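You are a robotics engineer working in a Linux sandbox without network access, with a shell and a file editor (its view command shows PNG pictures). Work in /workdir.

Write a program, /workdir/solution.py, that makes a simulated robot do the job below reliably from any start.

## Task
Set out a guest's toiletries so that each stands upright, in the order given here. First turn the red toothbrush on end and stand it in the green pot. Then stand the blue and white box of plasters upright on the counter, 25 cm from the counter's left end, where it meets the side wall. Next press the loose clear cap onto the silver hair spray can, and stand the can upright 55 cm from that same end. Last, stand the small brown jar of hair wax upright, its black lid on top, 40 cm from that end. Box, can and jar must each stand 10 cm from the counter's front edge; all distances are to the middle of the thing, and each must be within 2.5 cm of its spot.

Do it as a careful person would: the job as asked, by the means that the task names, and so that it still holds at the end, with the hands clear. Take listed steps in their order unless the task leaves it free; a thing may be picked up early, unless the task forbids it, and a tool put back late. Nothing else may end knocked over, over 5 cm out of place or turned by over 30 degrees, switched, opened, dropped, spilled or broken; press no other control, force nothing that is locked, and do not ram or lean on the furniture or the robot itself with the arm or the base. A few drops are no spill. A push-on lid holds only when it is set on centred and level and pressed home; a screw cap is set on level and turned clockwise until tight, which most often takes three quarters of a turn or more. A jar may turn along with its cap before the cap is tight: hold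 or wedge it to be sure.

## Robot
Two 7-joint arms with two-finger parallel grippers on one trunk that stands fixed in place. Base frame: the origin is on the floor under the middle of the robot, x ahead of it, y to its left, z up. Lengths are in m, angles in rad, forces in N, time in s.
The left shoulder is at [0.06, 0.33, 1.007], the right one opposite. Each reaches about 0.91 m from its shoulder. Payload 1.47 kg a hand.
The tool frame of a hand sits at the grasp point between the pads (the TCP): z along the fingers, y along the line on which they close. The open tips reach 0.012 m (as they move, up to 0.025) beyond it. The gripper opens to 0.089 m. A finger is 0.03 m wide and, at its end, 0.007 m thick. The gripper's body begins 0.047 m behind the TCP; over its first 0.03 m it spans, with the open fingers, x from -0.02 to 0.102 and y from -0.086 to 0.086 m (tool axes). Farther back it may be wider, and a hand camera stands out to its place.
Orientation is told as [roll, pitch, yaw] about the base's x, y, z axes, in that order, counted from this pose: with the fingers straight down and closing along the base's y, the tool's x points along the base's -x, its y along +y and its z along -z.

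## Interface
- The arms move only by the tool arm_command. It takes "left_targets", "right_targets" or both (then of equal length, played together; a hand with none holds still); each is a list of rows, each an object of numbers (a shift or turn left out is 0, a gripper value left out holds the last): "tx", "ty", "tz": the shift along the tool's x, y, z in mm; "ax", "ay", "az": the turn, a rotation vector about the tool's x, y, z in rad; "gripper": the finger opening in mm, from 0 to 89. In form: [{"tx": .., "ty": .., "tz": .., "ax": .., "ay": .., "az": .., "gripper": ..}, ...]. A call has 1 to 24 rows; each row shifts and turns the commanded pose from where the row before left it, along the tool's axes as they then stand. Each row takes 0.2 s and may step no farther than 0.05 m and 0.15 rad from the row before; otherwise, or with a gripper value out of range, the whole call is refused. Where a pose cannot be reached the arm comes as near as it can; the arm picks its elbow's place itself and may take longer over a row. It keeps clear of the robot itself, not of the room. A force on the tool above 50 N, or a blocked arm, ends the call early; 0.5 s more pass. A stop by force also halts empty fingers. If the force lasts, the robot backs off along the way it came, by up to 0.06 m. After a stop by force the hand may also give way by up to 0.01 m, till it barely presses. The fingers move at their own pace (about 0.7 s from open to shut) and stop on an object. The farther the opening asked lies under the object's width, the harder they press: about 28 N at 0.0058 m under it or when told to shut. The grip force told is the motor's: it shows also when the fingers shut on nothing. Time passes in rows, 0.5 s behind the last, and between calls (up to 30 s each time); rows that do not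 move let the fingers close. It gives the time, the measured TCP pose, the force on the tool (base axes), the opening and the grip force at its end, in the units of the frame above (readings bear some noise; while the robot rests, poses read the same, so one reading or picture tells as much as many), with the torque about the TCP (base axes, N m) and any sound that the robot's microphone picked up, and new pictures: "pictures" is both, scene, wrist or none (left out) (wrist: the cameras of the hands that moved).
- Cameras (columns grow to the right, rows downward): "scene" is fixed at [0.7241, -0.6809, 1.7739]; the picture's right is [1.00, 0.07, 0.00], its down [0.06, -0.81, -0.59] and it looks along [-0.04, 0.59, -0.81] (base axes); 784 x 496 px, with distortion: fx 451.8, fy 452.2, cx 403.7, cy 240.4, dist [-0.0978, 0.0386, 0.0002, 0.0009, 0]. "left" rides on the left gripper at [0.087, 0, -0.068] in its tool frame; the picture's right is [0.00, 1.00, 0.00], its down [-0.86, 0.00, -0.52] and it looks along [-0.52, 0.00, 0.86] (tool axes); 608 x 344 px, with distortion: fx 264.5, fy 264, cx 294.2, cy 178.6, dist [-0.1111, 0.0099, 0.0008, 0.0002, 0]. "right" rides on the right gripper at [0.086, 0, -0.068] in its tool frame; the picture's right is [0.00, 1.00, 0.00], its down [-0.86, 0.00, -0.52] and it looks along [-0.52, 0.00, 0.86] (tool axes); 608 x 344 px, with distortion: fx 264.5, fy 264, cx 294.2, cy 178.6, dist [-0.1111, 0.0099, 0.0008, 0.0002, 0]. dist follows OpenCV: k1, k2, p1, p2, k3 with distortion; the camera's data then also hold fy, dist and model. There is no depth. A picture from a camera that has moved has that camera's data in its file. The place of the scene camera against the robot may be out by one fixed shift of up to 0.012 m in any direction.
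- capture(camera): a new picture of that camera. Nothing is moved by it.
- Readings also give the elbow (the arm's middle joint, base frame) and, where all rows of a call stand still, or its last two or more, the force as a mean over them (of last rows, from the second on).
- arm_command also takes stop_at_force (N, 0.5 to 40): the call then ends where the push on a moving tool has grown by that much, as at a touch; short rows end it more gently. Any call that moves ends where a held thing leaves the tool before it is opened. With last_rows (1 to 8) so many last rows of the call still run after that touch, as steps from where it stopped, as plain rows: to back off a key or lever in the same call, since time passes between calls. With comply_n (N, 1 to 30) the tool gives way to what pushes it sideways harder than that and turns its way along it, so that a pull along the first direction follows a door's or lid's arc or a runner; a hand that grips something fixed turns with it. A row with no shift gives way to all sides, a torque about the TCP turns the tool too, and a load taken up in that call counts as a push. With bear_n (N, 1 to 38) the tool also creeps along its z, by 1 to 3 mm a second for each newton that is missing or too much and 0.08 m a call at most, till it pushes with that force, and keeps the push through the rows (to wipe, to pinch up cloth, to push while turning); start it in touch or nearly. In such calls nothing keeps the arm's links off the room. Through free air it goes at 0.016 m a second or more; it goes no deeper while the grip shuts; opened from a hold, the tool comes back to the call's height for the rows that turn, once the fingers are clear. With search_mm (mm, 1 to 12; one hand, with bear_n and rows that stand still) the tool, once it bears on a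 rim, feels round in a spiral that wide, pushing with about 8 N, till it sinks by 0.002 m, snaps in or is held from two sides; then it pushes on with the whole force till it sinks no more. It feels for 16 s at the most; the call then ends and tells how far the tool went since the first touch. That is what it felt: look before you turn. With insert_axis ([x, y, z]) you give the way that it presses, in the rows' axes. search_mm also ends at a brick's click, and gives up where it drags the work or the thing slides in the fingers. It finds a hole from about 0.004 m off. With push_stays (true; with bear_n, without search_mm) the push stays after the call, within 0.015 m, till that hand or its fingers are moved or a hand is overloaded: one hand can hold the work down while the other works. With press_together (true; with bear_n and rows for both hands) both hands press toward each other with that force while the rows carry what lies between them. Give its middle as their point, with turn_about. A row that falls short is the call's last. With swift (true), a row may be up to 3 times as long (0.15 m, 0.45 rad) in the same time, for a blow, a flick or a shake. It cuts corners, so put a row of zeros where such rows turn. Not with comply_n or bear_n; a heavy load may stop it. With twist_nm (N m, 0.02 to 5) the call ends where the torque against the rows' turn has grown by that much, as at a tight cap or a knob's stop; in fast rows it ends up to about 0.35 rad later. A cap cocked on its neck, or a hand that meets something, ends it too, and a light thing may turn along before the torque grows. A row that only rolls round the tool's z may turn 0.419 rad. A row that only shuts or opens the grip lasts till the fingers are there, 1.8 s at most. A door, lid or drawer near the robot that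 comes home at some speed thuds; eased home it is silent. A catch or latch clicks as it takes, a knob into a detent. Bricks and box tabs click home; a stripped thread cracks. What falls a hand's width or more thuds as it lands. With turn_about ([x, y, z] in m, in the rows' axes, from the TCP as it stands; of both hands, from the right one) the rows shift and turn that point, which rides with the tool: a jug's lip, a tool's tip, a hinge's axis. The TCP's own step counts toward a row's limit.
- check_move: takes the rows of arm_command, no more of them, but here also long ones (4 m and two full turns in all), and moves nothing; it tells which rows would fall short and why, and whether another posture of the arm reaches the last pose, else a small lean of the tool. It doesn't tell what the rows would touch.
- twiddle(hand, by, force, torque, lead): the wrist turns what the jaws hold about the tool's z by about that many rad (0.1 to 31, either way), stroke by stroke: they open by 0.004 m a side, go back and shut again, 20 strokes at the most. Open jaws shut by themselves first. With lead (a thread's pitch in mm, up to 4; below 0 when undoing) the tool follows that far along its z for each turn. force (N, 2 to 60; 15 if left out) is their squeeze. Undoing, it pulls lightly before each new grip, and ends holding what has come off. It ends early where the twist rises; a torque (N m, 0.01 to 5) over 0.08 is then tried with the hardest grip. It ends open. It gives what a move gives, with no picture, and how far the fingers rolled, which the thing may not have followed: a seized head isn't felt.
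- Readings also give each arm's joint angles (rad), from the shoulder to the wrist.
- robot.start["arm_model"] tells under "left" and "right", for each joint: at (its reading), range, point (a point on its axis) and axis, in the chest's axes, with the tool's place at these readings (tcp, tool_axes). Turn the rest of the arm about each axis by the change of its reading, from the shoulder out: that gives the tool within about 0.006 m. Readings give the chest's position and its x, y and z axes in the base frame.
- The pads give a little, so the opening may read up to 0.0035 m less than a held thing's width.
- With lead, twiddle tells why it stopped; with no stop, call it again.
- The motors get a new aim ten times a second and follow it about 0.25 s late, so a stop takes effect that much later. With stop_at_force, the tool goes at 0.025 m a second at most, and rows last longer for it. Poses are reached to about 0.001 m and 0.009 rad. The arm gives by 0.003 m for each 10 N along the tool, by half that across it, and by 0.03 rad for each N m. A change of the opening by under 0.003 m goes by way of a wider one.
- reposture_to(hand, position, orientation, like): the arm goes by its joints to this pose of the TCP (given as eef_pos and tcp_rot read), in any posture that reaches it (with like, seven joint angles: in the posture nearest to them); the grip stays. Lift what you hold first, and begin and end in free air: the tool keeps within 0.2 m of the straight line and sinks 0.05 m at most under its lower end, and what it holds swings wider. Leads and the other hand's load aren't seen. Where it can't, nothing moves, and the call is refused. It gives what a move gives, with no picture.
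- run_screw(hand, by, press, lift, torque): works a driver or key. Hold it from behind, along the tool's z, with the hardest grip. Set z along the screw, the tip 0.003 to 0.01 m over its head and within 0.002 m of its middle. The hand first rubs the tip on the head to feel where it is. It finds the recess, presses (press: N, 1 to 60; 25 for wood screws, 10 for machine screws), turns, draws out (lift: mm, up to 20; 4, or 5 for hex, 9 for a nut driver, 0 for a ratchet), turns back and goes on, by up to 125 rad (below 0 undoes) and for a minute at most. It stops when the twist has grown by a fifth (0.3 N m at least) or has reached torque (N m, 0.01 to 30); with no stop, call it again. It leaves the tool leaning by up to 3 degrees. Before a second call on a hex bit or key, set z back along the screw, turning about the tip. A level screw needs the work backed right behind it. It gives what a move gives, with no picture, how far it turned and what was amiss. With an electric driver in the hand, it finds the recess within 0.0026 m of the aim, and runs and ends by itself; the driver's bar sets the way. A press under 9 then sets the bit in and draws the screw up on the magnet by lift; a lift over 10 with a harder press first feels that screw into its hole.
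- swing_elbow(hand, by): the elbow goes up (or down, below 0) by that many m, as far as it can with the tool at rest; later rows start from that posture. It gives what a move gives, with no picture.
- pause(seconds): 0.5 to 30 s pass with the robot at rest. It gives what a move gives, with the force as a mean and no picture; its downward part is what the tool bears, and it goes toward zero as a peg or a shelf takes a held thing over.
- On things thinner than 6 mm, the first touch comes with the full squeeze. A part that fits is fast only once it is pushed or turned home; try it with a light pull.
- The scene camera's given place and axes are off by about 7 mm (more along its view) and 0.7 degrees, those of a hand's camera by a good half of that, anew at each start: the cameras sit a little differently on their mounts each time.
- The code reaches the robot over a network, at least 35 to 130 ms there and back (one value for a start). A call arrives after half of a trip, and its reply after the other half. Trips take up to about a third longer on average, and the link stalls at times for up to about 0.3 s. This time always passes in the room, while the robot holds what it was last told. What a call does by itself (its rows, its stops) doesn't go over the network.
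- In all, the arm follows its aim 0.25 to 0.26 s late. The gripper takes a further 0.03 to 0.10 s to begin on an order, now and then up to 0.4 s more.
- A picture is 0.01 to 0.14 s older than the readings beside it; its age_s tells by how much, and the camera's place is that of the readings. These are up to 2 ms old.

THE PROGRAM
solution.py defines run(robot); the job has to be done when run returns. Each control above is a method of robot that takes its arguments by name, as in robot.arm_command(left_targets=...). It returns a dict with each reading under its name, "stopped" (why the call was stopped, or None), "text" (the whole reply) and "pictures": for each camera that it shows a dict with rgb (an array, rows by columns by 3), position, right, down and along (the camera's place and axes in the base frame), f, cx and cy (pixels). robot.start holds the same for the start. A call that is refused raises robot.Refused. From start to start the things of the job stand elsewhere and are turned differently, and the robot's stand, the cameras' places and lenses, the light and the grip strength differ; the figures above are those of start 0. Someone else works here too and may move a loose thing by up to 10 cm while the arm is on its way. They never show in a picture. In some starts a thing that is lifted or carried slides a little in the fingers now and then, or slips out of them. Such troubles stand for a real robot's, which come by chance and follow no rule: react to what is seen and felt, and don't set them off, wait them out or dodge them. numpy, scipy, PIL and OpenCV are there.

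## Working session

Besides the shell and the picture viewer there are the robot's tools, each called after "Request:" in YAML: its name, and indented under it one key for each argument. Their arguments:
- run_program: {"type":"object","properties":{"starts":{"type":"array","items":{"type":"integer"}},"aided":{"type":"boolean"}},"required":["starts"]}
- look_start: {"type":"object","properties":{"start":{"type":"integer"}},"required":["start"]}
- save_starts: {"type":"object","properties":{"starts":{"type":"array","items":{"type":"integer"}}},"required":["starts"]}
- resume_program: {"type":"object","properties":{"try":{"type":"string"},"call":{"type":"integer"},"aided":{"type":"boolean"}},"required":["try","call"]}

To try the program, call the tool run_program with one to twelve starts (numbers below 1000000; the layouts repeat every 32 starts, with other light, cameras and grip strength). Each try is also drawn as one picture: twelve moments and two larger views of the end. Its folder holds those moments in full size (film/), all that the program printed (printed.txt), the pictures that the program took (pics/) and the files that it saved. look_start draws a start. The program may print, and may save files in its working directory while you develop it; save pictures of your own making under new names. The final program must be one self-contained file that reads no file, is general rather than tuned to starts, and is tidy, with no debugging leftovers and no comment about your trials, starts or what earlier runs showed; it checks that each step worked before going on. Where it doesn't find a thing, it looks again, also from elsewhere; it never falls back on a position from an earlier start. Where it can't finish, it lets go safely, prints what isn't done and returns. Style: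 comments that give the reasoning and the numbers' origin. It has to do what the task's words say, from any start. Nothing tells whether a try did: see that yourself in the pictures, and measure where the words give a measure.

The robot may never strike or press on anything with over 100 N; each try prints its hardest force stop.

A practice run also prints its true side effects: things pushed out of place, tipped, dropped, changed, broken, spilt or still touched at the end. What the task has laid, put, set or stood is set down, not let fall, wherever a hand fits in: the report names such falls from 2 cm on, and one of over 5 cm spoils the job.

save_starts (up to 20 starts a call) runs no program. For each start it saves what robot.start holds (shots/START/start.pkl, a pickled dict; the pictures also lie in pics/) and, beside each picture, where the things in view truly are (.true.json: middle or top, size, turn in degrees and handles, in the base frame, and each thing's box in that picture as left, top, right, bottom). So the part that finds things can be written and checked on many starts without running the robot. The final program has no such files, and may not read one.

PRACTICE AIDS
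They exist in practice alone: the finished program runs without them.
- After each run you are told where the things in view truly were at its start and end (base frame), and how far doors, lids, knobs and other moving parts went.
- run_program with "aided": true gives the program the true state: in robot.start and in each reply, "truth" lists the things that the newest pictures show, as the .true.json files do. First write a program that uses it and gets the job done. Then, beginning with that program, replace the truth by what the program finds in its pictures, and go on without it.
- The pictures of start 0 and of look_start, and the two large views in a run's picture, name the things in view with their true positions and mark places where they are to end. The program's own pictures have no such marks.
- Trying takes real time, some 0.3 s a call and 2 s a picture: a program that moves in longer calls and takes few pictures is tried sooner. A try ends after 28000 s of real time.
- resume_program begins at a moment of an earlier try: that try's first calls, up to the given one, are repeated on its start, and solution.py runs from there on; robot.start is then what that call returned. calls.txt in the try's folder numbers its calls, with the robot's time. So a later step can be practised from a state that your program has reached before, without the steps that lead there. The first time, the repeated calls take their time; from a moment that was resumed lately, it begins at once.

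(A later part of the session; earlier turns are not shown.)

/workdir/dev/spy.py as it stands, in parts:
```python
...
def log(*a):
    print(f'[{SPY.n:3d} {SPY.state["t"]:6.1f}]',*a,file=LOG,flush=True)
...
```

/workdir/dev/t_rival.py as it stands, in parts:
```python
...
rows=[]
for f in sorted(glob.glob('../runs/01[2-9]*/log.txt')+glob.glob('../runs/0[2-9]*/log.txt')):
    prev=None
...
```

Request:
run_program:
  starts: [128,129,131,135,136,137,151,152,154,155,156,157]
  aided: true

```text
start 128: the program ran to its end; ended at 256 s after 127 calls; force stops 0; side effects: none; picture: runs/036_start128/film.png
truly, at the start (base frame, m): toothbrush middle [0.555, -0.188, 0.824], turned -165.0 degrees; toothbrush pot top [0.521, -0.435, 0.822], turned 84.0 degrees; box of plasters middle [0.568, 0.338, 0.868], turned -40.0 degrees; short counter top [0.815, 0.17, 0.816], turned -90.0 degrees; hair spray can middle [0.645, -0.111, 0.91], turned -167.0 degrees; hair wax tin middle [0.63, 0.08, 0.85], turned -90.0 degrees; spray button middle [0.645, -0.111, 1.013], slid to -0.0 (shut 0.0, open 0.003); wax tin lid middle [0.63, 0.08, 0.88], turned -90.0 degrees
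truly, at the end (base frame, m): toothbrush middle [0.528, -0.46, 0.916], turned -74.0 degrees; toothbrush pot top [0.521, -0.435, 0.822], turned 84.0 degrees; box of plasters middle [0.531, 0.233, 0.868], turned -75.0 degrees; short counter top [0.815, 0.17, 0.816], turned -90.0 degrees; hair spray can middle [0.533, -0.069, 0.91], turned -137.0 degrees; hair wax tin middle [0.532, 0.081, 0.85], turned -90.0 degrees; spray button middle [0.533, -0.069, 1.013], slid to -0.0 (shut 0.0, open 0.003); hair spray cap middle [0.533, -0.069, 0.997], turned 165.0 degrees; wax tin lid middle [0.532, 0.081, 0.88], turned -90.0 degrees; toothbrush pot middle [0.521, -0.435, 0.866], turned 84.0 degrees; nail brush middle [0.78, 0.08, 0.833], turned -5.0 degrees; sponge middle [0.78, -0.03, 0.832]
truly, parts that move: spray button slides from 0 (shut) to 3 (open) mm: -0 at the start, -0 to -0 on the way, -0 at the end; left cupboard door turns from 0 (shut) to 95 (open) degrees: 0 at the start, 0 to 0 on the way, 0 at the end; top towel drawer slides from 0 (shut) to 400 (open) mm: 0 at the start, 0 to 0 on the way, 0 at the end; second towel drawer slides from 0 (shut) to 400 (open) mm: 0 at the start, 0 to 0 on the way, 0 at the end; soap pump slides from 0 (shut) to 15 (open) mm: -0 at the start, -0 to -0 on the way, -0 at the end
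Done: the toothbrush stands in the pot, and box, capped can and jar stand on their spots.

start 129: the program ran to its end; ended at 241 s after 128 calls; force stops 0; side effects: none; picture: runs/036_start129/film.png
truly, at the start (base frame, m): toothbrush middle [0.47, -0.477, 0.824], turned 96.0 degrees; toothbrush pot top [0.525, -0.303, 0.822], turned 18.0 degrees; box of plasters middle [0.409, 0.427, 0.868], turned -40.0 degrees; short counter top [0.765, 0.17, 0.816], turned -90.0 degrees; hair spray can middle [0.552, -0.012, 0.91], turned -64.0 degrees; hair wax tin middle [0.58, 0.08, 0.85], turned -90.0 degrees; spray button middle [0.552, -0.012, 1.013], slid to -0.0 (shut 0.0, open 0.003); wax tin lid middle [0.58, 0.08, 0.88], turned -90.0 degrees; hair spray cap middle [0.58, 0.18, 0.846], turned -90.0 degrees; toothbrush pot middle [0.525, -0.303, 0.866], turned 18.0 degrees
truly, at the end (base frame, m): toothbrush middle [0.538, -0.281, 0.915], turned 61.0 degrees; toothbrush pot top [0.525, -0.303, 0.822], turned 18.0 degrees; box of plasters middle [0.48, 0.232, 0.868], turned -120.0 degrees; short counter top [0.765, 0.17, 0.816], turned -90.0 degrees; hair spray can middle [0.477, -0.068, 0.91], turned -64.0 degrees; hair wax tin middle [0.48, 0.082, 0.85], turned -90.0 degrees; spray button middle [0.477, -0.068, 1.013], slid to -0.0 (shut 0.0, open 0.003); hair spray cap middle [0.477, -0.068, 0.997], turned 0.0 degrees; wax tin lid middle [0.48, 0.082, 0.88], turned -90.0 degrees; toothbrush pot middle [0.525, -0.303, 0.866], turned 18.0 degrees; nail brush middle [0.73, 0.08, 0.833], turned -5.0 degrees; sponge middle [0.73, -0.03, 0.832]
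truly, parts that move: spray button slides from 0 (shut) to 3 (open) mm: -0 at the start, -0 to -0 on the way, -0 at the end; left cupboard door turns from 0 (shut) to 95 (open) degrees: 0 at the start, 0 to 0 on the way, 0 at the end; top towel drawer slides from 0 (shut) to 400 (open) mm: 0 at the start, 0 to 0 on the way, 0 at the end; second towel drawer slides from 0 (shut) to 400 (open) mm: 0 at the start, 0 to 0 on the way, 0 at the end
Done: the toothbrush stands in the pot, and box, capped can and jar stand on their spots.

start 131: the program ran to its end; ended at 236 s after 125 calls; force stops 0; side effects: none; picture: runs/036_start131/film.png
truly, at the start (base frame, m): toothbrush middle [0.521, -0.362, 0.824], turned -90.0 degrees; toothbrush pot top [0.432, -0.2, 0.822], turned 109.0 degrees; box of plasters middle [0.561, 0.476, 0.868], turned -40.0 degrees; short counter top [0.765, 0.22, 0.816], turned -90.0 degrees; hair spray can middle [0.503, 0.109, 0.91], turned 73.0 degrees; hair wax tin middle [0.58, 0.13, 0.85], turned -90.0 degrees; spray button middle [0.503, 0.109, 1.013], slid to -0.0 (shut 0.0, open 0.003); toothbrush pot middle [0.432, -0.2, 0.866], turned 109.0 degrees; wax tin lid middle [0.58, 0.13, 0.88], turned -90.0 degrees; hair spray cap middle [0.58, 0.23, 0.846], turned -90.0 degrees
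truly, at the end (base frame, m): toothbrush middle [0.409, -0.189, 0.916], turned 152.0 degrees; toothbrush pot top [0.432, -0.2, 0.822], turned 109.0 degrees; box of plasters middle [0.482, 0.279, 0.868], turned 89.0 degrees; short counter top [0.765, 0.22, 0.816], turned -90.0 degrees; hair spray can middle [0.481, -0.017, 0.91], turned 73.0 degrees; hair wax tin middle [0.482, 0.132, 0.85], turned -90.0 degrees; spray button middle [0.481, -0.017, 1.013], slid to -0.0 (shut 0.0, open 0.003); hair spray cap middle [0.481, -0.017, 0.997], turned -90.0 degrees; wax tin lid middle [0.482, 0.132, 0.88], turned -90.0 degrees; nail brush middle [0.73, 0.13, 0.833], turned -5.0 degrees; toothbrush pot middle [0.432, -0.2, 0.866], turned 109.0 degrees; sponge middle [0.73, 0.02, 0.832]
truly, parts that move: spray button slides from 0 (shut) to 3 (open) mm: -0 at the start, -0 to -0 on the way, -0 at the end; drain stopper slides from 0 (shut) to 11 (open) mm: -0 at the start, -0 to -0 on the way, -0 at the end; left cupboard door turns from 0 (shut) to 95 (open) degrees: 0 at the start, 0 to 0 on the way, 0 at the end; top towel drawer slides from 0 (shut) to 400 (open) mm: 0 at the start, 0 to 0 on the way, 0 at the end; second towel drawer slides from 0 (shut) to 400 (open) mm: 0 at the start, 0 to 0 on the way, 0 at the end
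Done: the toothbrush stands in the pot, and box, capped can and jar stand on their spots.

start 135: the program ran to its end; ended at 251 s after 133 calls; force stops 0; side effects: none; picture: runs/036_start135/film.png
truly, at the start (base frame, m): toothbrush middle [0.518, -0.35, 0.824], turned -113.0 degrees; toothbrush pot top [0.647, -0.33, 0.822], turned -77.0 degrees; box of plasters middle [0.568, 0.36, 0.868], turned -40.0 degrees; short counter top [0.815, 0.17, 0.816], turned -90.0 degrees; hair spray can middle [0.464, -0.047, 0.91], turned 118.0 degrees; hair wax tin middle [0.63, 0.08, 0.85], turned -90.0 degrees; spray button middle [0.464, -0.047, 1.013], slid to -0.0 (shut 0.0, open 0.003); wax tin lid middle [0.63, 0.08, 0.88], turned -90.0 degrees; hair spray cap middle [0.63, 0.18, 0.846], turned -90.0 degrees; toothbrush pot middle [0.647, -0.33, 0.866], turned -77.0 degrees
truly, at the end (base frame, m): toothbrush middle [0.668, -0.344, 0.915], turned -32.0 degrees; toothbrush pot top [0.647, -0.33, 0.822], turned -77.0 degrees; box of plasters middle [0.53, 0.23, 0.868], turned -90.0 degrees; short counter top [0.815, 0.17, 0.816], turned -90.0 degrees; hair spray can middle [0.529, -0.068, 0.91], turned 58.0 degrees; hair wax tin middle [0.53, 0.082, 0.85], turned -90.0 degrees; spray button middle [0.529, -0.068, 1.013], slid to -0.0 (shut 0.0, open 0.003); hair spray cap middle [0.529, -0.068, 0.997], turned -180.0 degrees; wax tin lid middle [0.53, 0.082, 0.88], turned -90.0 degrees; nail brush middle [0.78, 0.08, 0.833], turned -5.0 degrees; sponge middle [0.78, -0.03, 0.832]
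truly, parts that move: spray button slides from 0 (shut) to 3 (open) mm: -0 at the start, -0 to -0 on the way, -0 at the end; left cupboard door turns from 0 (shut) to 95 (open) degrees: 0 at the start, 0 to 0 on the way, 0 at the end; soap pump slides from 0 (shut) to 15 (open) mm: -0 at the start, -0 to -0 on the way, -0 at the end; drain stopper slides from 0 (shut) to 11 (open) mm: -0 at the start, -0 to -0 on the way, -0 at the end; top towel drawer slides from 0 (shut) to 400 (open) mm: 0 at the start, 0 to 0 on the way, 0 at the end; second towel drawer slides from 0 (shut) to 400 (open) mm: 0 at the start, 0 to 0 on the way, 0 at the end
Starting anew, as the brush has moved.
Done: the toothbrush stands in the pot, and box, capped can and jar stand on their spots.

start 136: the program ran to its end; ended at 234 s after 128 calls; force stops 0; side effects: none; picture: runs/036_start136/film.png
truly, at the start (base frame, m): toothbrush middle [0.448, -0.154, 0.824], turned 24.0 degrees; toothbrush pot top [0.543, -0.419, 0.822], turned 127.0 degrees; box of plasters middle [0.542, 0.31, 0.868], turned -40.0 degrees; short counter top [0.765, 0.17, 0.816], turned -90.0 degrees; hair spray can middle [0.41, 0.073, 0.91], turned 25.0 degrees; hair wax tin middle [0.58, 0.08, 0.85], turned -90.0 degrees; spray button middle [0.41, 0.073, 1.013], slid to -0.0 (shut 0.0, open 0.003); wax tin lid middle [0.58, 0.08, 0.88], turned -90.0 degrees; hair spray cap middle [0.58, 0.18, 0.846], turned -90.0 degrees
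truly, at the end (base frame, m): toothbrush middle [0.537, -0.444, 0.916], turned -105.0 degrees; toothbrush pot top [0.543, -0.419, 0.822], turned 127.0 degrees; box of plasters middle [0.48, 0.234, 0.868], turned -90.0 degrees; short counter top [0.765, 0.17, 0.816], turned -90.0 degrees; hair spray can middle [0.478, -0.068, 0.91], turned 39.0 degrees; hair wax tin middle [0.48, 0.082, 0.85], turned -75.0 degrees; spray button middle [0.478, -0.068, 1.013], slid to -0.0 (shut 0.0, open 0.003); hair spray cap middle [0.478, -0.068, 0.997], turned 30.0 degrees; wax tin lid middle [0.48, 0.082, 0.88], turned -75.0 degrees; toothbrush pot middle [0.543, -0.419, 0.866], turned 127.0 degrees; nail brush middle [0.73, 0.08, 0.833], turned -5.0 degrees; sponge middle [0.73, -0.03, 0.832]
truly, parts that move: spray button slides from 0 (shut) to 3 (open) mm: -0 at the start, -0 to -0 on the way, -0 at the end; top towel drawer slides from 0 (shut) to 400 (open) mm: 0 at the start, 0 to 0 on the way, 0 at the end; left cupboard door turns from 0 (shut) to 95 (open) degrees: 0 at the start, 0 to 0 on the way, 0 at the end; soap pump slides from 0 (shut) to 15 (open) mm: -0 at the start, -0 to -0 on the way, -0 at the end; second towel drawer slides from 0 (shut) to 400 (open) mm: 0 at the start, 0 to 0 on the way, 0 at the end
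Done: the toothbrush stands in the pot, and box, capped can and jar stand on their spots.

start 137: the program ran to its end; ended at 253 s after 133 calls; force stops 0; side effects: none; picture: runs/036_start137/film.png
truly, at the start (base frame, m): toothbrush middle [0.498, -0.327, 0.824], turned -74.0 degrees; toothbrush pot top [0.613, -0.361, 0.822], turned -141.0 degrees; box of plasters middle [0.482, 0.391, 0.868], turned -40.0 degrees; short counter top [0.815, 0.17, 0.816], turned -90.0 degrees; hair spray can middle [0.606, -0.11, 0.91], turned -179.0 degrees; hair wax tin middle [0.63, 0.08, 0.85], turned -90.0 degrees; spray button middle [0.606, -0.11, 1.013], slid to -0.0 (shut 0.0, open 0.003); wax tin lid middle [0.63, 0.08, 0.88], turned -90.0 degrees; hair spray cap middle [0.63, 0.18, 0.846], turned -90.0 degrees
truly, at the end (base frame, m): toothbrush middle [0.625, -0.384, 0.915], turned -57.0 degrees; toothbrush pot top [0.613, -0.361, 0.822], turned -141.0 degrees; box of plasters middle [0.53, 0.232, 0.868], turned -135.0 degrees; short counter top [0.815, 0.17, 0.816], turned -90.0 degrees; hair spray can middle [0.533, -0.068, 0.91], turned -134.0 degrees; hair wax tin middle [0.531, 0.082, 0.85], turned -60.0 degrees; spray button middle [0.533, -0.068, 1.013], slid to -0.0 (shut 0.0, open 0.003); hair spray cap middle [0.533, -0.068, 0.997], turned -135.0 degrees; wax tin lid middle [0.531, 0.082, 0.88], turned -60.0 degrees; nail brush middle [0.78, 0.08, 0.833], turned -5.0 degrees; sponge middle [0.78, -0.03, 0.832]; toothbrush pot middle [0.613, -0.361, 0.866], turned -141.0 degrees
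truly, parts that move: spray button slides from 0 (shut) to 3 (open) mm: -0 at the start, -0 to -0 on the way, -0 at the end; left cupboard door turns from 0 (shut) to 95 (open) degrees: 0 at the start, 0 to 0 on the way, 0 at the end; soap pump slides from 0 (shut) to 15 (open) mm: -0 at the start, -0 to -0 on the way, -0 at the end; top towel drawer slides from 0 (shut) to 400 (open) mm: 0 at the start, 0 to 0 on the way, 0 at the end; second towel drawer slides from 0 (shut) to 400 (open) mm: 0 at the start, 0 to 0 on the way, 0 at the end
Starting anew, as the brush has moved.
Done: the toothbrush stands in the pot, and box, capped can and jar stand on their spots.

start 151: the program ran to its end; ended at 226 s after 122 calls; force stops 0; side effects: none; picture: runs/036_start151/film.png
truly, at the start (base frame, m): toothbrush middle [0.331, -0.076, 0.824], turned 107.0 degrees; toothbrush pot top [0.498, -0.16, 0.822], turned -79.0 degrees; box of plasters middle [0.579, 0.479, 0.868], turned -40.0 degrees; short counter top [0.665, 0.22, 0.816], turned -90.0 degrees; hair spray can middle [0.396, 0.142, 0.91], turned -107.0 degrees; hair wax tin middle [0.48, 0.13, 0.85], turned -90.0 degrees; spray button middle [0.396, 0.142, 1.013], slid to -0.0 (shut 0.0, open 0.003); hair spray cap middle [0.48, 0.23, 0.846], turned -90.0 degrees; wax tin lid middle [0.48, 0.13, 0.88], turned -90.0 degrees; toothbrush pot middle [0.498, -0.16, 0.866], turned -79.0 degrees
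truly, at the end (base frame, m): toothbrush middle [0.505, -0.135, 0.915], turned 76.0 degrees; box of plasters middle [0.381, 0.279, 0.868], turned 90.0 degrees; short counter top [0.665, 0.22, 0.816], turned -90.0 degrees; hair spray can middle [0.379, -0.017, 0.91], turned 148.0 degrees; hair wax tin middle [0.381, 0.132, 0.85], turned -90.0 degrees; spray button middle [0.379, -0.017, 1.013], slid to -0.0 (shut 0.0, open 0.003); hair spray cap middle [0.379, -0.017, 0.997], turned 165.0 degrees; wax tin lid middle [0.381, 0.132, 0.88], turned -90.0 degrees; nail brush middle [0.63, 0.13, 0.833], turned -5.0 degrees; sponge middle [0.63, 0.02, 0.832]; toothbrush pot middle [0.498, -0.16, 0.866], turned -79.0 degrees
truly, parts that move: spray button slides from 0 (shut) to 3 (open) mm: -0 at the start, -0 to -0 on the way, -0 at the end; top towel drawer slides from 0 (shut) to 400 (open) mm: 0 at the start, 0 to 0 on the way, 0 at the end; left cupboard door turns from 0 (shut) to 95 (open) degrees: 0 at the start, 0 to 0 on the way, 0 at the end; soap pump slides from 0 (shut) to 15 (open) mm: -0 at the start, -0 to -0 on the way, -0 at the end; shower gel bottle flip lid turns from 0 (shut) to 150 (open) degrees: -0 at the start, -0 to -0 on the way, -0 at the end; conditioner bottle flip lid turns from 0 (shut) to 150 (open) degrees: -0 at the start, -0 to -0 on the way, -0 at the end; cream cleaner flip lid turns from 0 (shut) to 150 (open) degrees: -0 at the start, -0 to -0 on the way, -0 at the end; second towel drawer slides from 0 (shut) to 400 (open) mm: 0 at the start, 0 to 0 on the way, 0 at the end
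Done: the toothbrush stands in the pot, and box, capped can and jar stand on their spots.

start 152: the program ran to its end; ended at 224 s after 127 calls; force stops 0; side effects: none; picture: runs/036_start152/film.png
truly, at the start (base frame, m): toothbrush middle [0.422, -0.329, 0.824], turned -86.0 degrees; toothbrush pot top [0.585, -0.424, 0.822], turned 99.0 degrees; box of plasters middle [0.692, 0.487, 0.868], turned -40.0 degrees; short counter top [0.765, 0.22, 0.816], turned -90.0 degrees; hair spray can middle [0.508, -0.02, 0.91], turned -130.0 degrees; hair wax tin middle [0.58, 0.13, 0.85], turned -90.0 degrees; spray button middle [0.508, -0.02, 1.013], slid to -0.0 (shut 0.0, open 0.003); wax tin lid middle [0.58, 0.13, 0.88], turned -90.0 degrees; hair spray cap middle [0.58, 0.23, 0.846], turned -90.0 degrees
truly, at the end (base frame, m): toothbrush middle [0.599, -0.445, 0.915], turned -58.0 degrees; toothbrush pot top [0.585, -0.424, 0.822], turned 99.0 degrees; box of plasters middle [0.48, 0.28, 0.868], turned -90.0 degrees; short counter top [0.765, 0.22, 0.816], turned -90.0 degrees; hair spray can middle [0.479, -0.022, 0.91], turned -100.0 degrees; hair wax tin middle [0.479, 0.13, 0.85], turned -75.0 degrees; spray button middle [0.479, -0.022, 1.013], slid to -0.0 (shut 0.0, open 0.003); hair spray cap middle [0.479, -0.022, 0.997], turned -149.0 degrees; wax tin lid middle [0.479, 0.13, 0.88], turned -75.0 degrees; nail brush middle [0.73, 0.13, 0.833], turned -5.0 degrees; toothbrush pot middle [0.585, -0.424, 0.866], turned 99.0 degrees; sponge middle [0.73, 0.02, 0.832]
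truly, parts that move: spray button slides from 0 (shut) to 3 (open) mm: -0 at the start, -0 to -0 on the way, -0 at the end; left cupboard door turns from 0 (shut) to 95 (open) degrees: 0 at the start, 0 to 0 on the way, 0 at the end; soap pump slides from 0 (shut) to 15 (open) mm: -0 at the start, -0 to -0 on the way, -0 at the end; drain stopper slides from 0 (shut) to 11 (open) mm: -0 at the start, -0 to -0 on the way, -0 at the end; shower gel bottle flip lid turns from 0 (shut) to 150 (open) degrees: -0 at the start, -0 to -0 on the way, -0 at the end; conditioner bottle flip lid turns from 0 (shut) to 150 (open) degrees: -0 at the start, -0 to -0 on the way, -0 at the end; top towel drawer slides from 0 (shut) to 400 (open) mm: 0 at the start, 0 to 0 on the way, 0 at the end; second towel drawer slides from 0 (shut) to 400 (open) mm: 0 at the start, 0 to 0 on the way, 0 at the end
Done: the toothbrush stands in the pot, and box, capped can and jar stand on their spots.

start 154: the program ran to its end; ended at 233 s after 126 calls; force stops 0; side effects: none; picture: runs/036_start154/film.png
truly, at the start (base frame, m): toothbrush middle [0.535, -0.418, 0.824], turned 94.0 degrees; toothbrush pot top [0.391, -0.282, 0.822], turned 89.0 degrees; box of plasters middle [0.357, 0.392, 0.868], turned -40.0 degrees; short counter top [0.715, 0.17, 0.816], turned -90.0 degrees; hair spray can middle [0.572, -0.106, 0.91], turned 5.0 degrees; hair wax tin middle [0.53, 0.08, 0.85], turned -90.0 degrees; spray button middle [0.572, -0.106, 1.013], slid to -0.0 (shut 0.0, open 0.003); toothbrush pot middle [0.391, -0.282, 0.866], turned 89.0 degrees; wax tin lid middle [0.53, 0.08, 0.88], turned -90.0 degrees; hair spray cap middle [0.53, 0.18, 0.846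], turned -90.0 degrees
truly, at the end (base frame, m): toothbrush middle [0.395, -0.257, 0.915], turned 77.0 degrees; toothbrush pot top [0.391, -0.282, 0.822], turned 89.0 degrees; box of plasters middle [0.43, 0.232, 0.868], turned -105.0 degrees; short counter top [0.715, 0.17, 0.816], turned -90.0 degrees; hair spray can middle [0.428, -0.068, 0.91], turned 35.0 degrees; hair wax tin middle [0.43, 0.08, 0.85], turned -90.0 degrees; spray button middle [0.428, -0.068, 1.013], slid to -0.0 (shut 0.0, open 0.003); hair spray cap middle [0.428, -0.068, 0.997], turned -120.0 degrees; wax tin lid middle [0.43, 0.08, 0.88], turned -90.0 degrees; toothbrush pot middle [0.391, -0.282, 0.866], turned 89.0 degrees; nail brush middle [0.68, 0.08, 0.833], turned -5.0 degrees; sponge middle [0.68, -0.03, 0.832]
truly, parts that move: spray button slides from 0 (shut) to 3 (open) mm: -0 at the start, -0 to -0 on the way, -0 at the end; soap pump slides from 0 (shut) to 15 (open) mm: -0 at the start, -0 to -0 on the way, -0 at the end; drain stopper slides from 0 (shut) to 11 (open) mm: -0 at the start, -0 to -0 on the way, -0 at the end; left cupboard door turns from 0 (shut) to 95 (open) degrees: 0 at the start, 0 to 0 on the way, 0 at the end; top towel drawer slides from 0 (shut) to 400 (open) mm: 0 at the start, 0 to 0 on the way, 0 at the end; second towel drawer slides from 0 (shut) to 400 (open) mm: 0 at the start, 0 to 0 on the way, 0 at the end
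Done: the toothbrush stands in the pot, and box, capped can and jar stand on their spots.

start 155: the program ran to its end; ended at 234 s after 127 calls; force stops 0; side effects: none; picture: runs/036_start155/film.png
truly, at the start (base frame, m): toothbrush middle [0.465, -0.421, 0.824], turned 63.0 degrees; box of plasters middle [0.551, 0.385, 0.868], turned -40.0 degrees; short counter top [0.765, 0.17, 0.816], turned -90.0 degrees; hair spray can middle [0.404, -0.105, 0.91], turned -34.0 degrees; hair wax tin middle [0.58, 0.08, 0.85], turned -90.0 degrees; spray button middle [0.404, -0.105, 1.013], slid to -0.0 (shut 0.0, open 0.003); toothbrush pot middle [0.453, -0.233, 0.866], turned -125.0 degrees; wax tin lid middle [0.58, 0.08, 0.88], turned -90.0 degrees; hair spray cap middle [0.58, 0.18, 0.846], turned -90.0 degrees
truly, at the end (base frame, m): toothbrush middle [0.446, -0.208, 0.915], turned 106.0 degrees; box of plasters middle [0.48, 0.23, 0.868], turned -90.0 degrees; short counter top [0.765, 0.17, 0.816], turned -90.0 degrees; hair spray can middle [0.479, -0.069, 0.91], turned -34.0 degrees; hair wax tin middle [0.481, 0.081, 0.85], turned -120.0 degrees; spray button middle [0.479, -0.069, 1.013], slid to -0.0 (shut 0.0, open 0.003); hair spray cap middle [0.479, -0.069, 0.997], turned -150.0 degrees; wax tin lid middle [0.481, 0.081, 0.88], turned -120.0 degrees; toothbrush pot middle [0.453, -0.233, 0.866], turned -125.0 degrees; nail brush middle [0.73, 0.08, 0.833], turned -5.0 degrees; sponge middle [0.73, -0.03, 0.832]
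truly, parts that move: spray button slides from 0 (shut) to 3 (open) mm: -0 at the start, -0 to -0 on the way, -0 at the end; left cupboard door turns from 0 (shut) to 95 (open) degrees: 0 at the start, 0 to 0 on the way, 0 at the end; top towel drawer slides from 0 (shut) to 400 (open) mm: 0 at the start, 0 to 0 on the way, 0 at the end; second towel drawer slides from 0 (shut) to 400 (open) mm: 0 at the start, 0 to 0 on the way, 0 at the end
Done: the toothbrush stands in the pot, and box, capped can and jar stand on their spots.

start 156: the program ran to its end; ended at 227 s after 133 calls; force stops 0; side effects: none; picture: runs/036_start156/film.png
truly, at the start (base frame, m): toothbrush middle [0.53, -0.158, 0.824], turned 3.0 degrees; toothbrush pot top [0.665, -0.321, 0.823], turned 174.0 degrees; box of plasters middle [0.525, 0.144, 0.868], turned -40.0 degrees; short counter top [0.815, 0.17, 0.816], turned -90.0 degrees; hair spray can middle [0.5, -0.088, 0.91], turned 143.0 degrees; hair wax tin middle [0.63, 0.08, 0.85], turned -90.0 degrees; spray button middle [0.5, -0.088, 1.013], slid to -0.0 (shut 0.0, open 0.003); wax tin lid middle [0.63, 0.08, 0.88], turned -90.0 degrees
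truly, at the end (base frame, m): toothbrush middle [0.681, -0.303, 0.915], turned 47.0 degrees; toothbrush pot top [0.664, -0.321, 0.822], turned 174.0 degrees; box of plasters middle [0.529, 0.235, 0.868], turned -45.0 degrees; short counter top [0.815, 0.17, 0.816], turned -90.0 degrees; hair spray can middle [0.53, -0.066, 0.91], turned 129.0 degrees; hair wax tin middle [0.53, 0.082, 0.85], turned -60.0 degrees; spray button middle [0.53, -0.066, 1.013], slid to -0.0 (shut 0.0, open 0.003); hair spray cap middle [0.53, -0.066, 0.997], turned -180.0 degrees; wax tin lid middle [0.53, 0.082, 0.88], turned -60.0 degrees; nail brush middle [0.78, 0.08, 0.833], turned -5.0 degrees; sponge middle [0.78, -0.03, 0.832]
truly, parts that move: spray button slides from 0 (shut) to 3 (open) mm: -0 at the start, -0 to -0 on the way, -0 at the end; top towel drawer slides from 0 (shut) to 400 (open) mm: 0 at the start, 0 to 0 on the way, 0 at the end; left cupboard door turns from 0 (shut) to 95 (open) degrees: 0 at the start, 0 to 0 on the way, 0 at the end; soap pump slides from 0 (shut) to 15 (open) mm: -0 at the start, -0 to -0 on the way, -0 at the end; drain stopper slides from 0 (shut) to 11 (open) mm: -0 at the start, -0 to -0 on the way, -0 at the end; second towel drawer slides from 0 (shut) to 400 (open) mm: 0 at the start, 0 to 0 on the way, 0 at the end
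Starting anew, as the brush has moved.
Done: the toothbrush stands in the pot, and box, capped can and jar stand on their spots.

start 157: the program ran to its end; ended at 232 s after 121 calls; force stops 0; side effects: none; picture: runs/036_start157/film.png
truly, at the start (base frame, m): toothbrush middle [0.497, -0.31, 0.824], turned 165.0 degrees; toothbrush pot top [0.597, -0.094, 0.822], turned 39.0 degrees; box of plasters middle [0.559, 0.492, 0.868], turned -40.0 degrees; short counter top [0.765, 0.22, 0.816], turned -90.0 degrees; hair spray can middle [0.565, 0.056, 0.91], turned 153.0 degrees; hair wax tin middle [0.58, 0.13, 0.85], turned -90.0 degrees; spray button middle [0.565, 0.056, 1.013], slid to -0.0 (shut 0.0, open 0.003); wax tin lid middle [0.58, 0.13, 0.88], turned -90.0 degrees; toothbrush pot middle [0.597, -0.094, 0.866], turned 39.0 degrees; hair spray cap middle [0.58, 0.23, 0.846], turned -90.0 degrees
truly, at the end (base frame, m): toothbrush middle [0.59, -0.069, 0.916], turned 106.0 degrees; toothbrush pot top [0.597, -0.094, 0.822], turned 39.0 degrees; box of plasters middle [0.483, 0.28, 0.868], turned -90.0 degrees; short counter top [0.765, 0.22, 0.816], turned -90.0 degrees; hair spray can middle [0.481, -0.018, 0.91], turned 154.0 degrees; hair wax tin middle [0.481, 0.132, 0.85], turned -90.0 degrees; spray button middle [0.481, -0.018, 1.013], slid to -0.0 (shut 0.0, open 0.003); hair spray cap middle [0.481, -0.018, 0.997], turned -60.0 degrees; wax tin lid middle [0.481, 0.132, 0.88], turned -90.0 degrees; toothbrush pot middle [0.597, -0.094, 0.866], turned 39.0 degrees; nail brush middle [0.73, 0.13, 0.833], turned -5.0 degrees; sponge middle [0.73, 0.02, 0.832]
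truly, parts that move: spray button slides from 0 (shut) to 3 (open) mm: -0 at the start, -0 to -0 on the way, -0 at the end; left cupboard door turns from 0 (shut) to 95 (open) degrees: 0 at the start, 0 to 0 on the way, 0 at the end; soap pump slides from 0 (shut) to 15 (open) mm: -0 at the start, -0 to -0 on the way, -0 at the end; top towel drawer slides from 0 (shut) to 400 (open) mm: 0 at the start, 0 to 0 on the way, 0 at the end; second towel drawer slides from 0 (shut) to 400 (open) mm: 0 at the start, 0 to 0 on the way, 0 at the end
Done: the toothbrush stands in the pot, and box, capped can and jar stand on their spots.
```

```bash
cd /workdir/dev; grep -H '!!' ../runs/036*/log.txt | sed 's/..\/runs\/036_//; s/\/log.txt//' | cut -c1-200; python3 - <<'E'
import glob,re,numpy as np
allv=[]
for f in sorted(glob.glob('../runs/036*/log.txt')):
    v=[[float(x) for x in re.findall(r'-?\d+\.\d+',l.split('aim')[1])[:3]] for l in open(f) if 'False short of aim' in l]
    allv+=list(np.linalg.norm(v,axis=1))
print(np.percentile(allv,[50,75,90,97,100]))
E
grep -h "holding brush" ../runs/036*/log.txt | cut -c1-90; echo; wc -l /tmp/mb.txt /tmp/mbr.txt; grep -h FAIL /tmp/mb.txt /tmp/mbr.txt | sed 's/tuck//g; s/  */ /g'; cat /tmp/mb.txt /tmp/mbr.txt | awk '{print $7}' | sort -n | head -3;  cat /tmp/mb.txt /tmp/mbr.txt | awk '{print $9}' | sort -n | head -3; grep -c NOTRAVEL /tmp/mb.txt /tmp/mbr.txt
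```

```text
start135:[ 17   44.4] !! TROUBLE the brush has moved
start137:[ 17   45.5] !! TROUBLE the brush has moved
start156:[ 18   44.9] !! TROUBLE the brush has moved
[0.76800421 1.07934423 1.48353761 1.90533034 2.86356421]
[ 25   51.3]   holding brush 0.0096 err [1.0, 0.8, -1.0] tilt 0 yaw -165.0
[ 24   53.4]   holding brush 0.0097 err [0.1, 2.2, -1.0] tilt 1 yaw 96.0
[ 23   52.8]   holding brush 0.0096 err [-0.0, -2.1, -1.0] tilt 0 yaw -90.0
[ 31   64.2]   holding brush 0.0101 err [2.2, 2.2, -1.0] tilt 11 yaw -111.0
[ 24   52.7]   holding brush 0.0095 err [1.3, 0.6, -2.0] tilt 2 yaw 24.0
[ 32   70.6]   holding brush 0.0108 err [-0.2, -0.4, -1.0] tilt 1 yaw -77.0
[ 23   53.7]   holding brush 0.0099 err [0.5, -0.3, -1.0] tilt 0 yaw 107.0
[ 24   54.2]   holding brush 0.0097 err [-0.6, -0.8, -1.0] tilt 0 yaw -86.0
[ 24   54.1]   holding brush 0.0099 err [-0.2, -0.2, -1.0] tilt 0 yaw 94.0
[ 24   54.4]   holding brush 0.0104 err [-2.7, -5.6, -1.0] tilt 1 yaw 63.0
[ 32   62.5]   holding brush 0.01 err [1.0, 0.5, -1.0] tilt 1 yaw 21.0
[ 23   53.8]   holding brush 0.01 err [1.5, -0.9, -1.0] tilt 2 yaw 165.0

  19 /tmp/mb.txt
  19 total
0.032
0.034
0.034
0.037
0.038
0.039
/tmp/mb.txt:0wc: /tmp/mbr.txt: No such file or directory
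grep: /tmp/mbr.txt: No such file or directory
cat: /tmp/mbr.txt: No such file or directory
cat: /tmp/mbr.txt: No such file or directory
grep: /tmp/mbr.txt: No such file or directory
```

```bash
cd /workdir/dev; ps aux | grep dry_move | head -3; for s in 135 137 156; do echo == $s; grep -E "brush" ../runs/036_start$s/log.txt | head -14 | cut -c1-175; done; tail -2 /tmp/mb.txt | cut -c1-200
```

```text
agent    10645  0.0  0.1   5260  4216 ?        S    01:55   0:00 sh -c python3 dry_move.py box $(seq 200 263) > /tmp/mb.txt 2>&1; python3 dry_move.py brush $(seq 300 347) > /tmp/mbr.txt 2>&1
agent    10920  0.0  0.0   4320  2668 ?        S    02:05   0:00 grep dry_move
== 135
[  9   19.6]       fit n=5616 v=5 d=0.72 s=0.39 brush [518.2, -350.9, 823.0] up [-0.36, -0.93, 0.0] x [-0.0, -0.0, -1.0] err [0.2, -0.9, -1.0] tilt 0 yaw -113.0
[ 10   35.1] plan_pick right brush [0.51, -0.38, 0.84, 1.2, 0.0, 0.0] 1.5s
[ 17   44.4]       fit n=1 v=1 d=0.15 s=0.01 brush [514.9, -348.9, 823.0] up [-0.42, -0.91, 0.0] x [-0.0, -0.0, -1.0] err [32.9, 50.1, -1.0] tilt 11 yaw -111.0
[ 17   44.4]       fit n=593 v=1 d=0.18 s=0.29 brush [485.6, -392.7, 823.0] up [-0.27, -0.96, 0.0] x [-0.0, -0.0, -1.0] err [3.6, 6.3, -1.0] tilt 11 yaw -111.0
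[ 17   44.4] !! TROUBLE the brush has moved
[ 17   44.4] plan_pick right brush [0.48, -0.43, 0.84, 1.3, 0.0, 0.0] 1.6s
[ 24   53.7]       fit n=1 v=1 d=0.16 s=0.52 brush [483.2, -397.4, 823.0] up [-0.36, -0.93, 0.0] x [-0.0, -0.0, -1.0] err [1.2, 1.6, -1.0] tilt 11 yaw -111.0
[ 24   53.7]       fit n=49 v=1 d=0.16 s=0.55 brush [481.8, -400.7, 823.0] up [-0.36, -0.93, 0.0] x [-0.0, -0.0, -1.0] err [-0.2, -1.7, -1.0] tilt 11 yaw -111.0
[ 27   59.0]       fit n=1 v=1 d=0.12 s=0.51 brush [481.9, -402.1, 823.0] up [-0.37, -0.93, 0.0] x [-0.0, -0.0, -1.0] err [-0.1, -3.1, -1.0] tilt 11 yaw -111.0
[ 27   59.0]       fit n=49 v=1 d=0.11 s=0.51 brush [483.2, -398.3, 823.0] up [-0.37, -0.93, 0.0] x [-0.0, -0.0, -1.0] err [1.2, 0.7, -1.0] tilt 11 yaw -111.0
[ 31   64.2]   holding brush 0.0101 err [2.2, 2.2, -1.0] tilt 11 yaw -111.0
[ 39   79.8]     inhand brush shift [-2.0, 0.0, 0.0] turn 0.000 | old err [1.1, 0.2, -2.5] tilt 81 yaw -30.0 | new err [1.4, 0.1, -0.5] tilt 81 yaw -30.0
[ 40   81.4]   carried to [0.65, -0.33, 0.95, 2.62, -1.4, 0.0] 0.0101 2.6s brush err [1.5, 0.1, -0.5] tilt 81 yaw -30.0
[ 44   90.9]   let go brush [666.2, -341.8, 915.4] up [0.15, -0.08, 0.99] x [0.85, -0.49, -0.17] err [-1.8, 2.2, 0.4] tilt 77 yaw -32.0
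== 137
[  9   19.1]       fit n=5611 v=5 d=0.74 s=0.38 brush [496.6, -322.6, 823.0] up [0.27, -0.96, 0.0] x [0.0, -0.0, -1.0] err [-1.4, 4.4, -1.0] tilt 0 yaw -74.0
[ 10   36.1] plan_pick right brush [0.5, -0.35, 0.84, 1.84, 0.0, 0.0] 1.4s
[ 17   45.5]       fit n=1 v=1 d=0.15 s=0.00 brush [500.2, -325.6, 823.0] up [0.31, -0.95, 0.0] x [0.0, -0.0, -1.0] err [-29.8, -59.6, -1.0] tilt 0 yaw -76.0
[ 17   45.5]       fit n=530 v=1 d=0.15 s=0.60 brush [529.6, -269.2, 823.0] up [0.22, -0.97, 0.0] x [0.0, -0.0, -1.0] err [-0.4, -3.2, -1.0] tilt 0 yaw -76.0
[ 17   45.5] !! TROUBLE the brush has moved
[ 18   51.6] plan_pick right brush [0.54, -0.29, 0.84, 1.8, 0.0, 0.0] 1.9s
[ 25   61.2]       fit n=1 v=1 d=0.15 s=0.63 brush [529.6, -266.2, 823.0] up [0.23, -0.97, 0.0] x [0.0, -0.0, -1.0] err [-0.4, -0.2, -1.0] tilt 0 yaw -76.0
[ 25   61.2]       fit n=49 v=1 d=0.15 s=0.63 brush [529.6, -266.2, 823.0] up [0.23, -0.97, 0.0] x [0.0, -0.0, -1.0] err [-0.4, -0.2, -1.0] tilt 0 yaw -76.0
[ 28   66.1]       fit n=1 v=1 d=0.11 s=0.54 brush [529.6, -265.3, 823.0] up [0.23, -0.97, 0.0] x [0.0, -0.0, -1.0] err [-0.4, 0.7, -1.0] tilt 0 yaw -76.0
[ 28   66.1]       fit n=49 v=1 d=0.11 s=0.54 brush [529.6, -265.3, 823.0] up [0.23, -0.97, 0.0] x [0.0, -0.0, -1.0] err [-0.4, 0.7, -1.0] tilt 0 yaw -76.0
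[ 32   70.6]   holding brush 0.0108 err [-0.2, -0.4, -1.0] tilt 1 yaw -77.0
[ 39   83.9]     inhand brush shift [1.0, 0.0, -0.0] turn 0.000 | old err [0.3, -1.6, 0.2] tilt 80 yaw -61.0 | new err [0.3, -1.4, -0.8] tilt 80 yaw -61.0
[ 40   85.2]   carried to [0.62, -0.37, 0.95, 2.09, -1.4, 0.0] 0.0108 2.6s brush err [0.3, -0.8, -0.8] tilt 80 yaw -61.0
[ 44   94.2]   let go brush [623.3, -381.5, 915.0] up [0.08, -0.15, 0.99] x [0.49, -0.86, -0.17] err [-1.7, 2.5, -0.0] tilt 76 yaw -57.0
== 156
[ 10   20.6]       fit n=5611 v=5 d=0.62 s=0.26 brush [530.1, -157.8, 823.0] up [1.0, 0.05, 0.0] x [0.0, 0.0, -1.0] err [0.1, 0.2, -1.0] tilt 0 yaw 3.0
[ 11   36.3] plan_pick right brush [0.57, -0.16, 0.84, 0.05, 0.0, 0.0] 1.7s
[ 15   41.5]       fit n=1 v=1 d=0.66 s=0.07 brush [525.7, -153.4, 823.0] up [1.0, 0.05, 0.0] x [0.0, 0.0, -1.0] err [-4.3, 4.6, -1.0] tilt 0 yaw 3.0
[ 15   41.5]       fit n=648 v=1 d=0.65 s=0.07 brush [470.3, -157.8, 823.0] up [-0.99, 0.15, 0.0] x [-0.0, 0.0, -1.0] err [-59.7, 0.2, -1.0] tilt 0 yaw 3.0
[ 15   41.5]       fit n=1 v=1 d=0.35 s=0.65 brush [527.6, -157.5, 823.0] up [1.0, 0.05, 0.0] x [0.0, 0.0, -1.0] err [-2.4, 0.5, -1.0] tilt 0 yaw 3.0
[ 18   44.9]       fit n=1 v=1 d=0.67 s=0.00 brush [530.1, -167.5, 823.0] up [1.0, 0.1, 0.0] x [0.0, 0.0, -1.0] err [-17.9, 72.5, -1.0] tilt 0 yaw 21.0
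[ 18   44.9]       fit n=624 v=1 d=0.73 s=0.10 brush [496.9, -256.4, 823.0] up [-0.86, -0.51, 0.0] x [-0.0, -0.0, -1.0] err [-51.1, -16.4, -1.0] tilt 0 yaw 21.0
[ 18   44.9]       fit n=1 v=1 d=0.19 s=0.00 brush [527.9, -156.7, 823.0] up [0.99, 0.12, 0.0] x [0.0, 0.0, -1.0] err [-20.1, 83.3, -1.0] tilt 0 yaw 21.0
[ 18   44.9]       fit n=624 v=1 d=0.19 s=0.49 brush [547.8, -239.6, 823.0] up [0.93, 0.36, 0.0] x [0.0, 0.0, -1.0] err [-0.2, 0.4, -1.0] tilt 0 yaw 21.0
[ 18   44.9] !! TROUBLE the brush has moved
[ 18   44.9] plan_pick right brush [0.58, -0.23, 0.84, 0.37, 0.0, 0.0] 0.5s
[ 22   50.2]       fit n=1 v=1 d=0.34 s=0.61 brush [544.2, -240.1, 823.0] up [0.94, 0.35, 0.0] x [0.0, 0.0, -1.0] err [-3.8, -0.1, -1.0] tilt 0 yaw 21.0
[ 25   53.2]       fit n=1 v=1 d=0.18 s=0.56 brush [548.1, -239.6, 823.0] up [0.94, 0.35, 0.0] x [0.0, 0.0, -1.0] err [0.1, 0.4, -1.0] tilt 0 yaw 21.0
[ 25   53.2]       fit n=49 v=1 d=0.18 s=0.56 brush [548.1, -239.6, 823.0] up [0.94, 0.35, 0.0] x [0.0, 0.0, -1.0] err [0.1, 0.4, -1.0] tilt 0 yaw 21.0
218 26 ok rows 524 elbow 0.034 wrist 0.053 19s @[0.44, 0.38] near 0.162 cap tuck r:brush[-1.5, 0.0, 0.0] l:box[8.97, 0.0, -0.09] l:cap[5.76, 0.21, 0.0] l:jar[5.76, 0.0, 0.0] 
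219 27 ok rows 608 elbow 0.038 wrist 0.046 17s @[0.53, 0.32] near 0.094 cap tuck r:brush[-2.04, 0.0, 0.0] l:box[8.98, -0.52, 0.0] l:cap[5.24, 0.0, 0.0] l:jar[6.81, 0.0, 0.0] 
```

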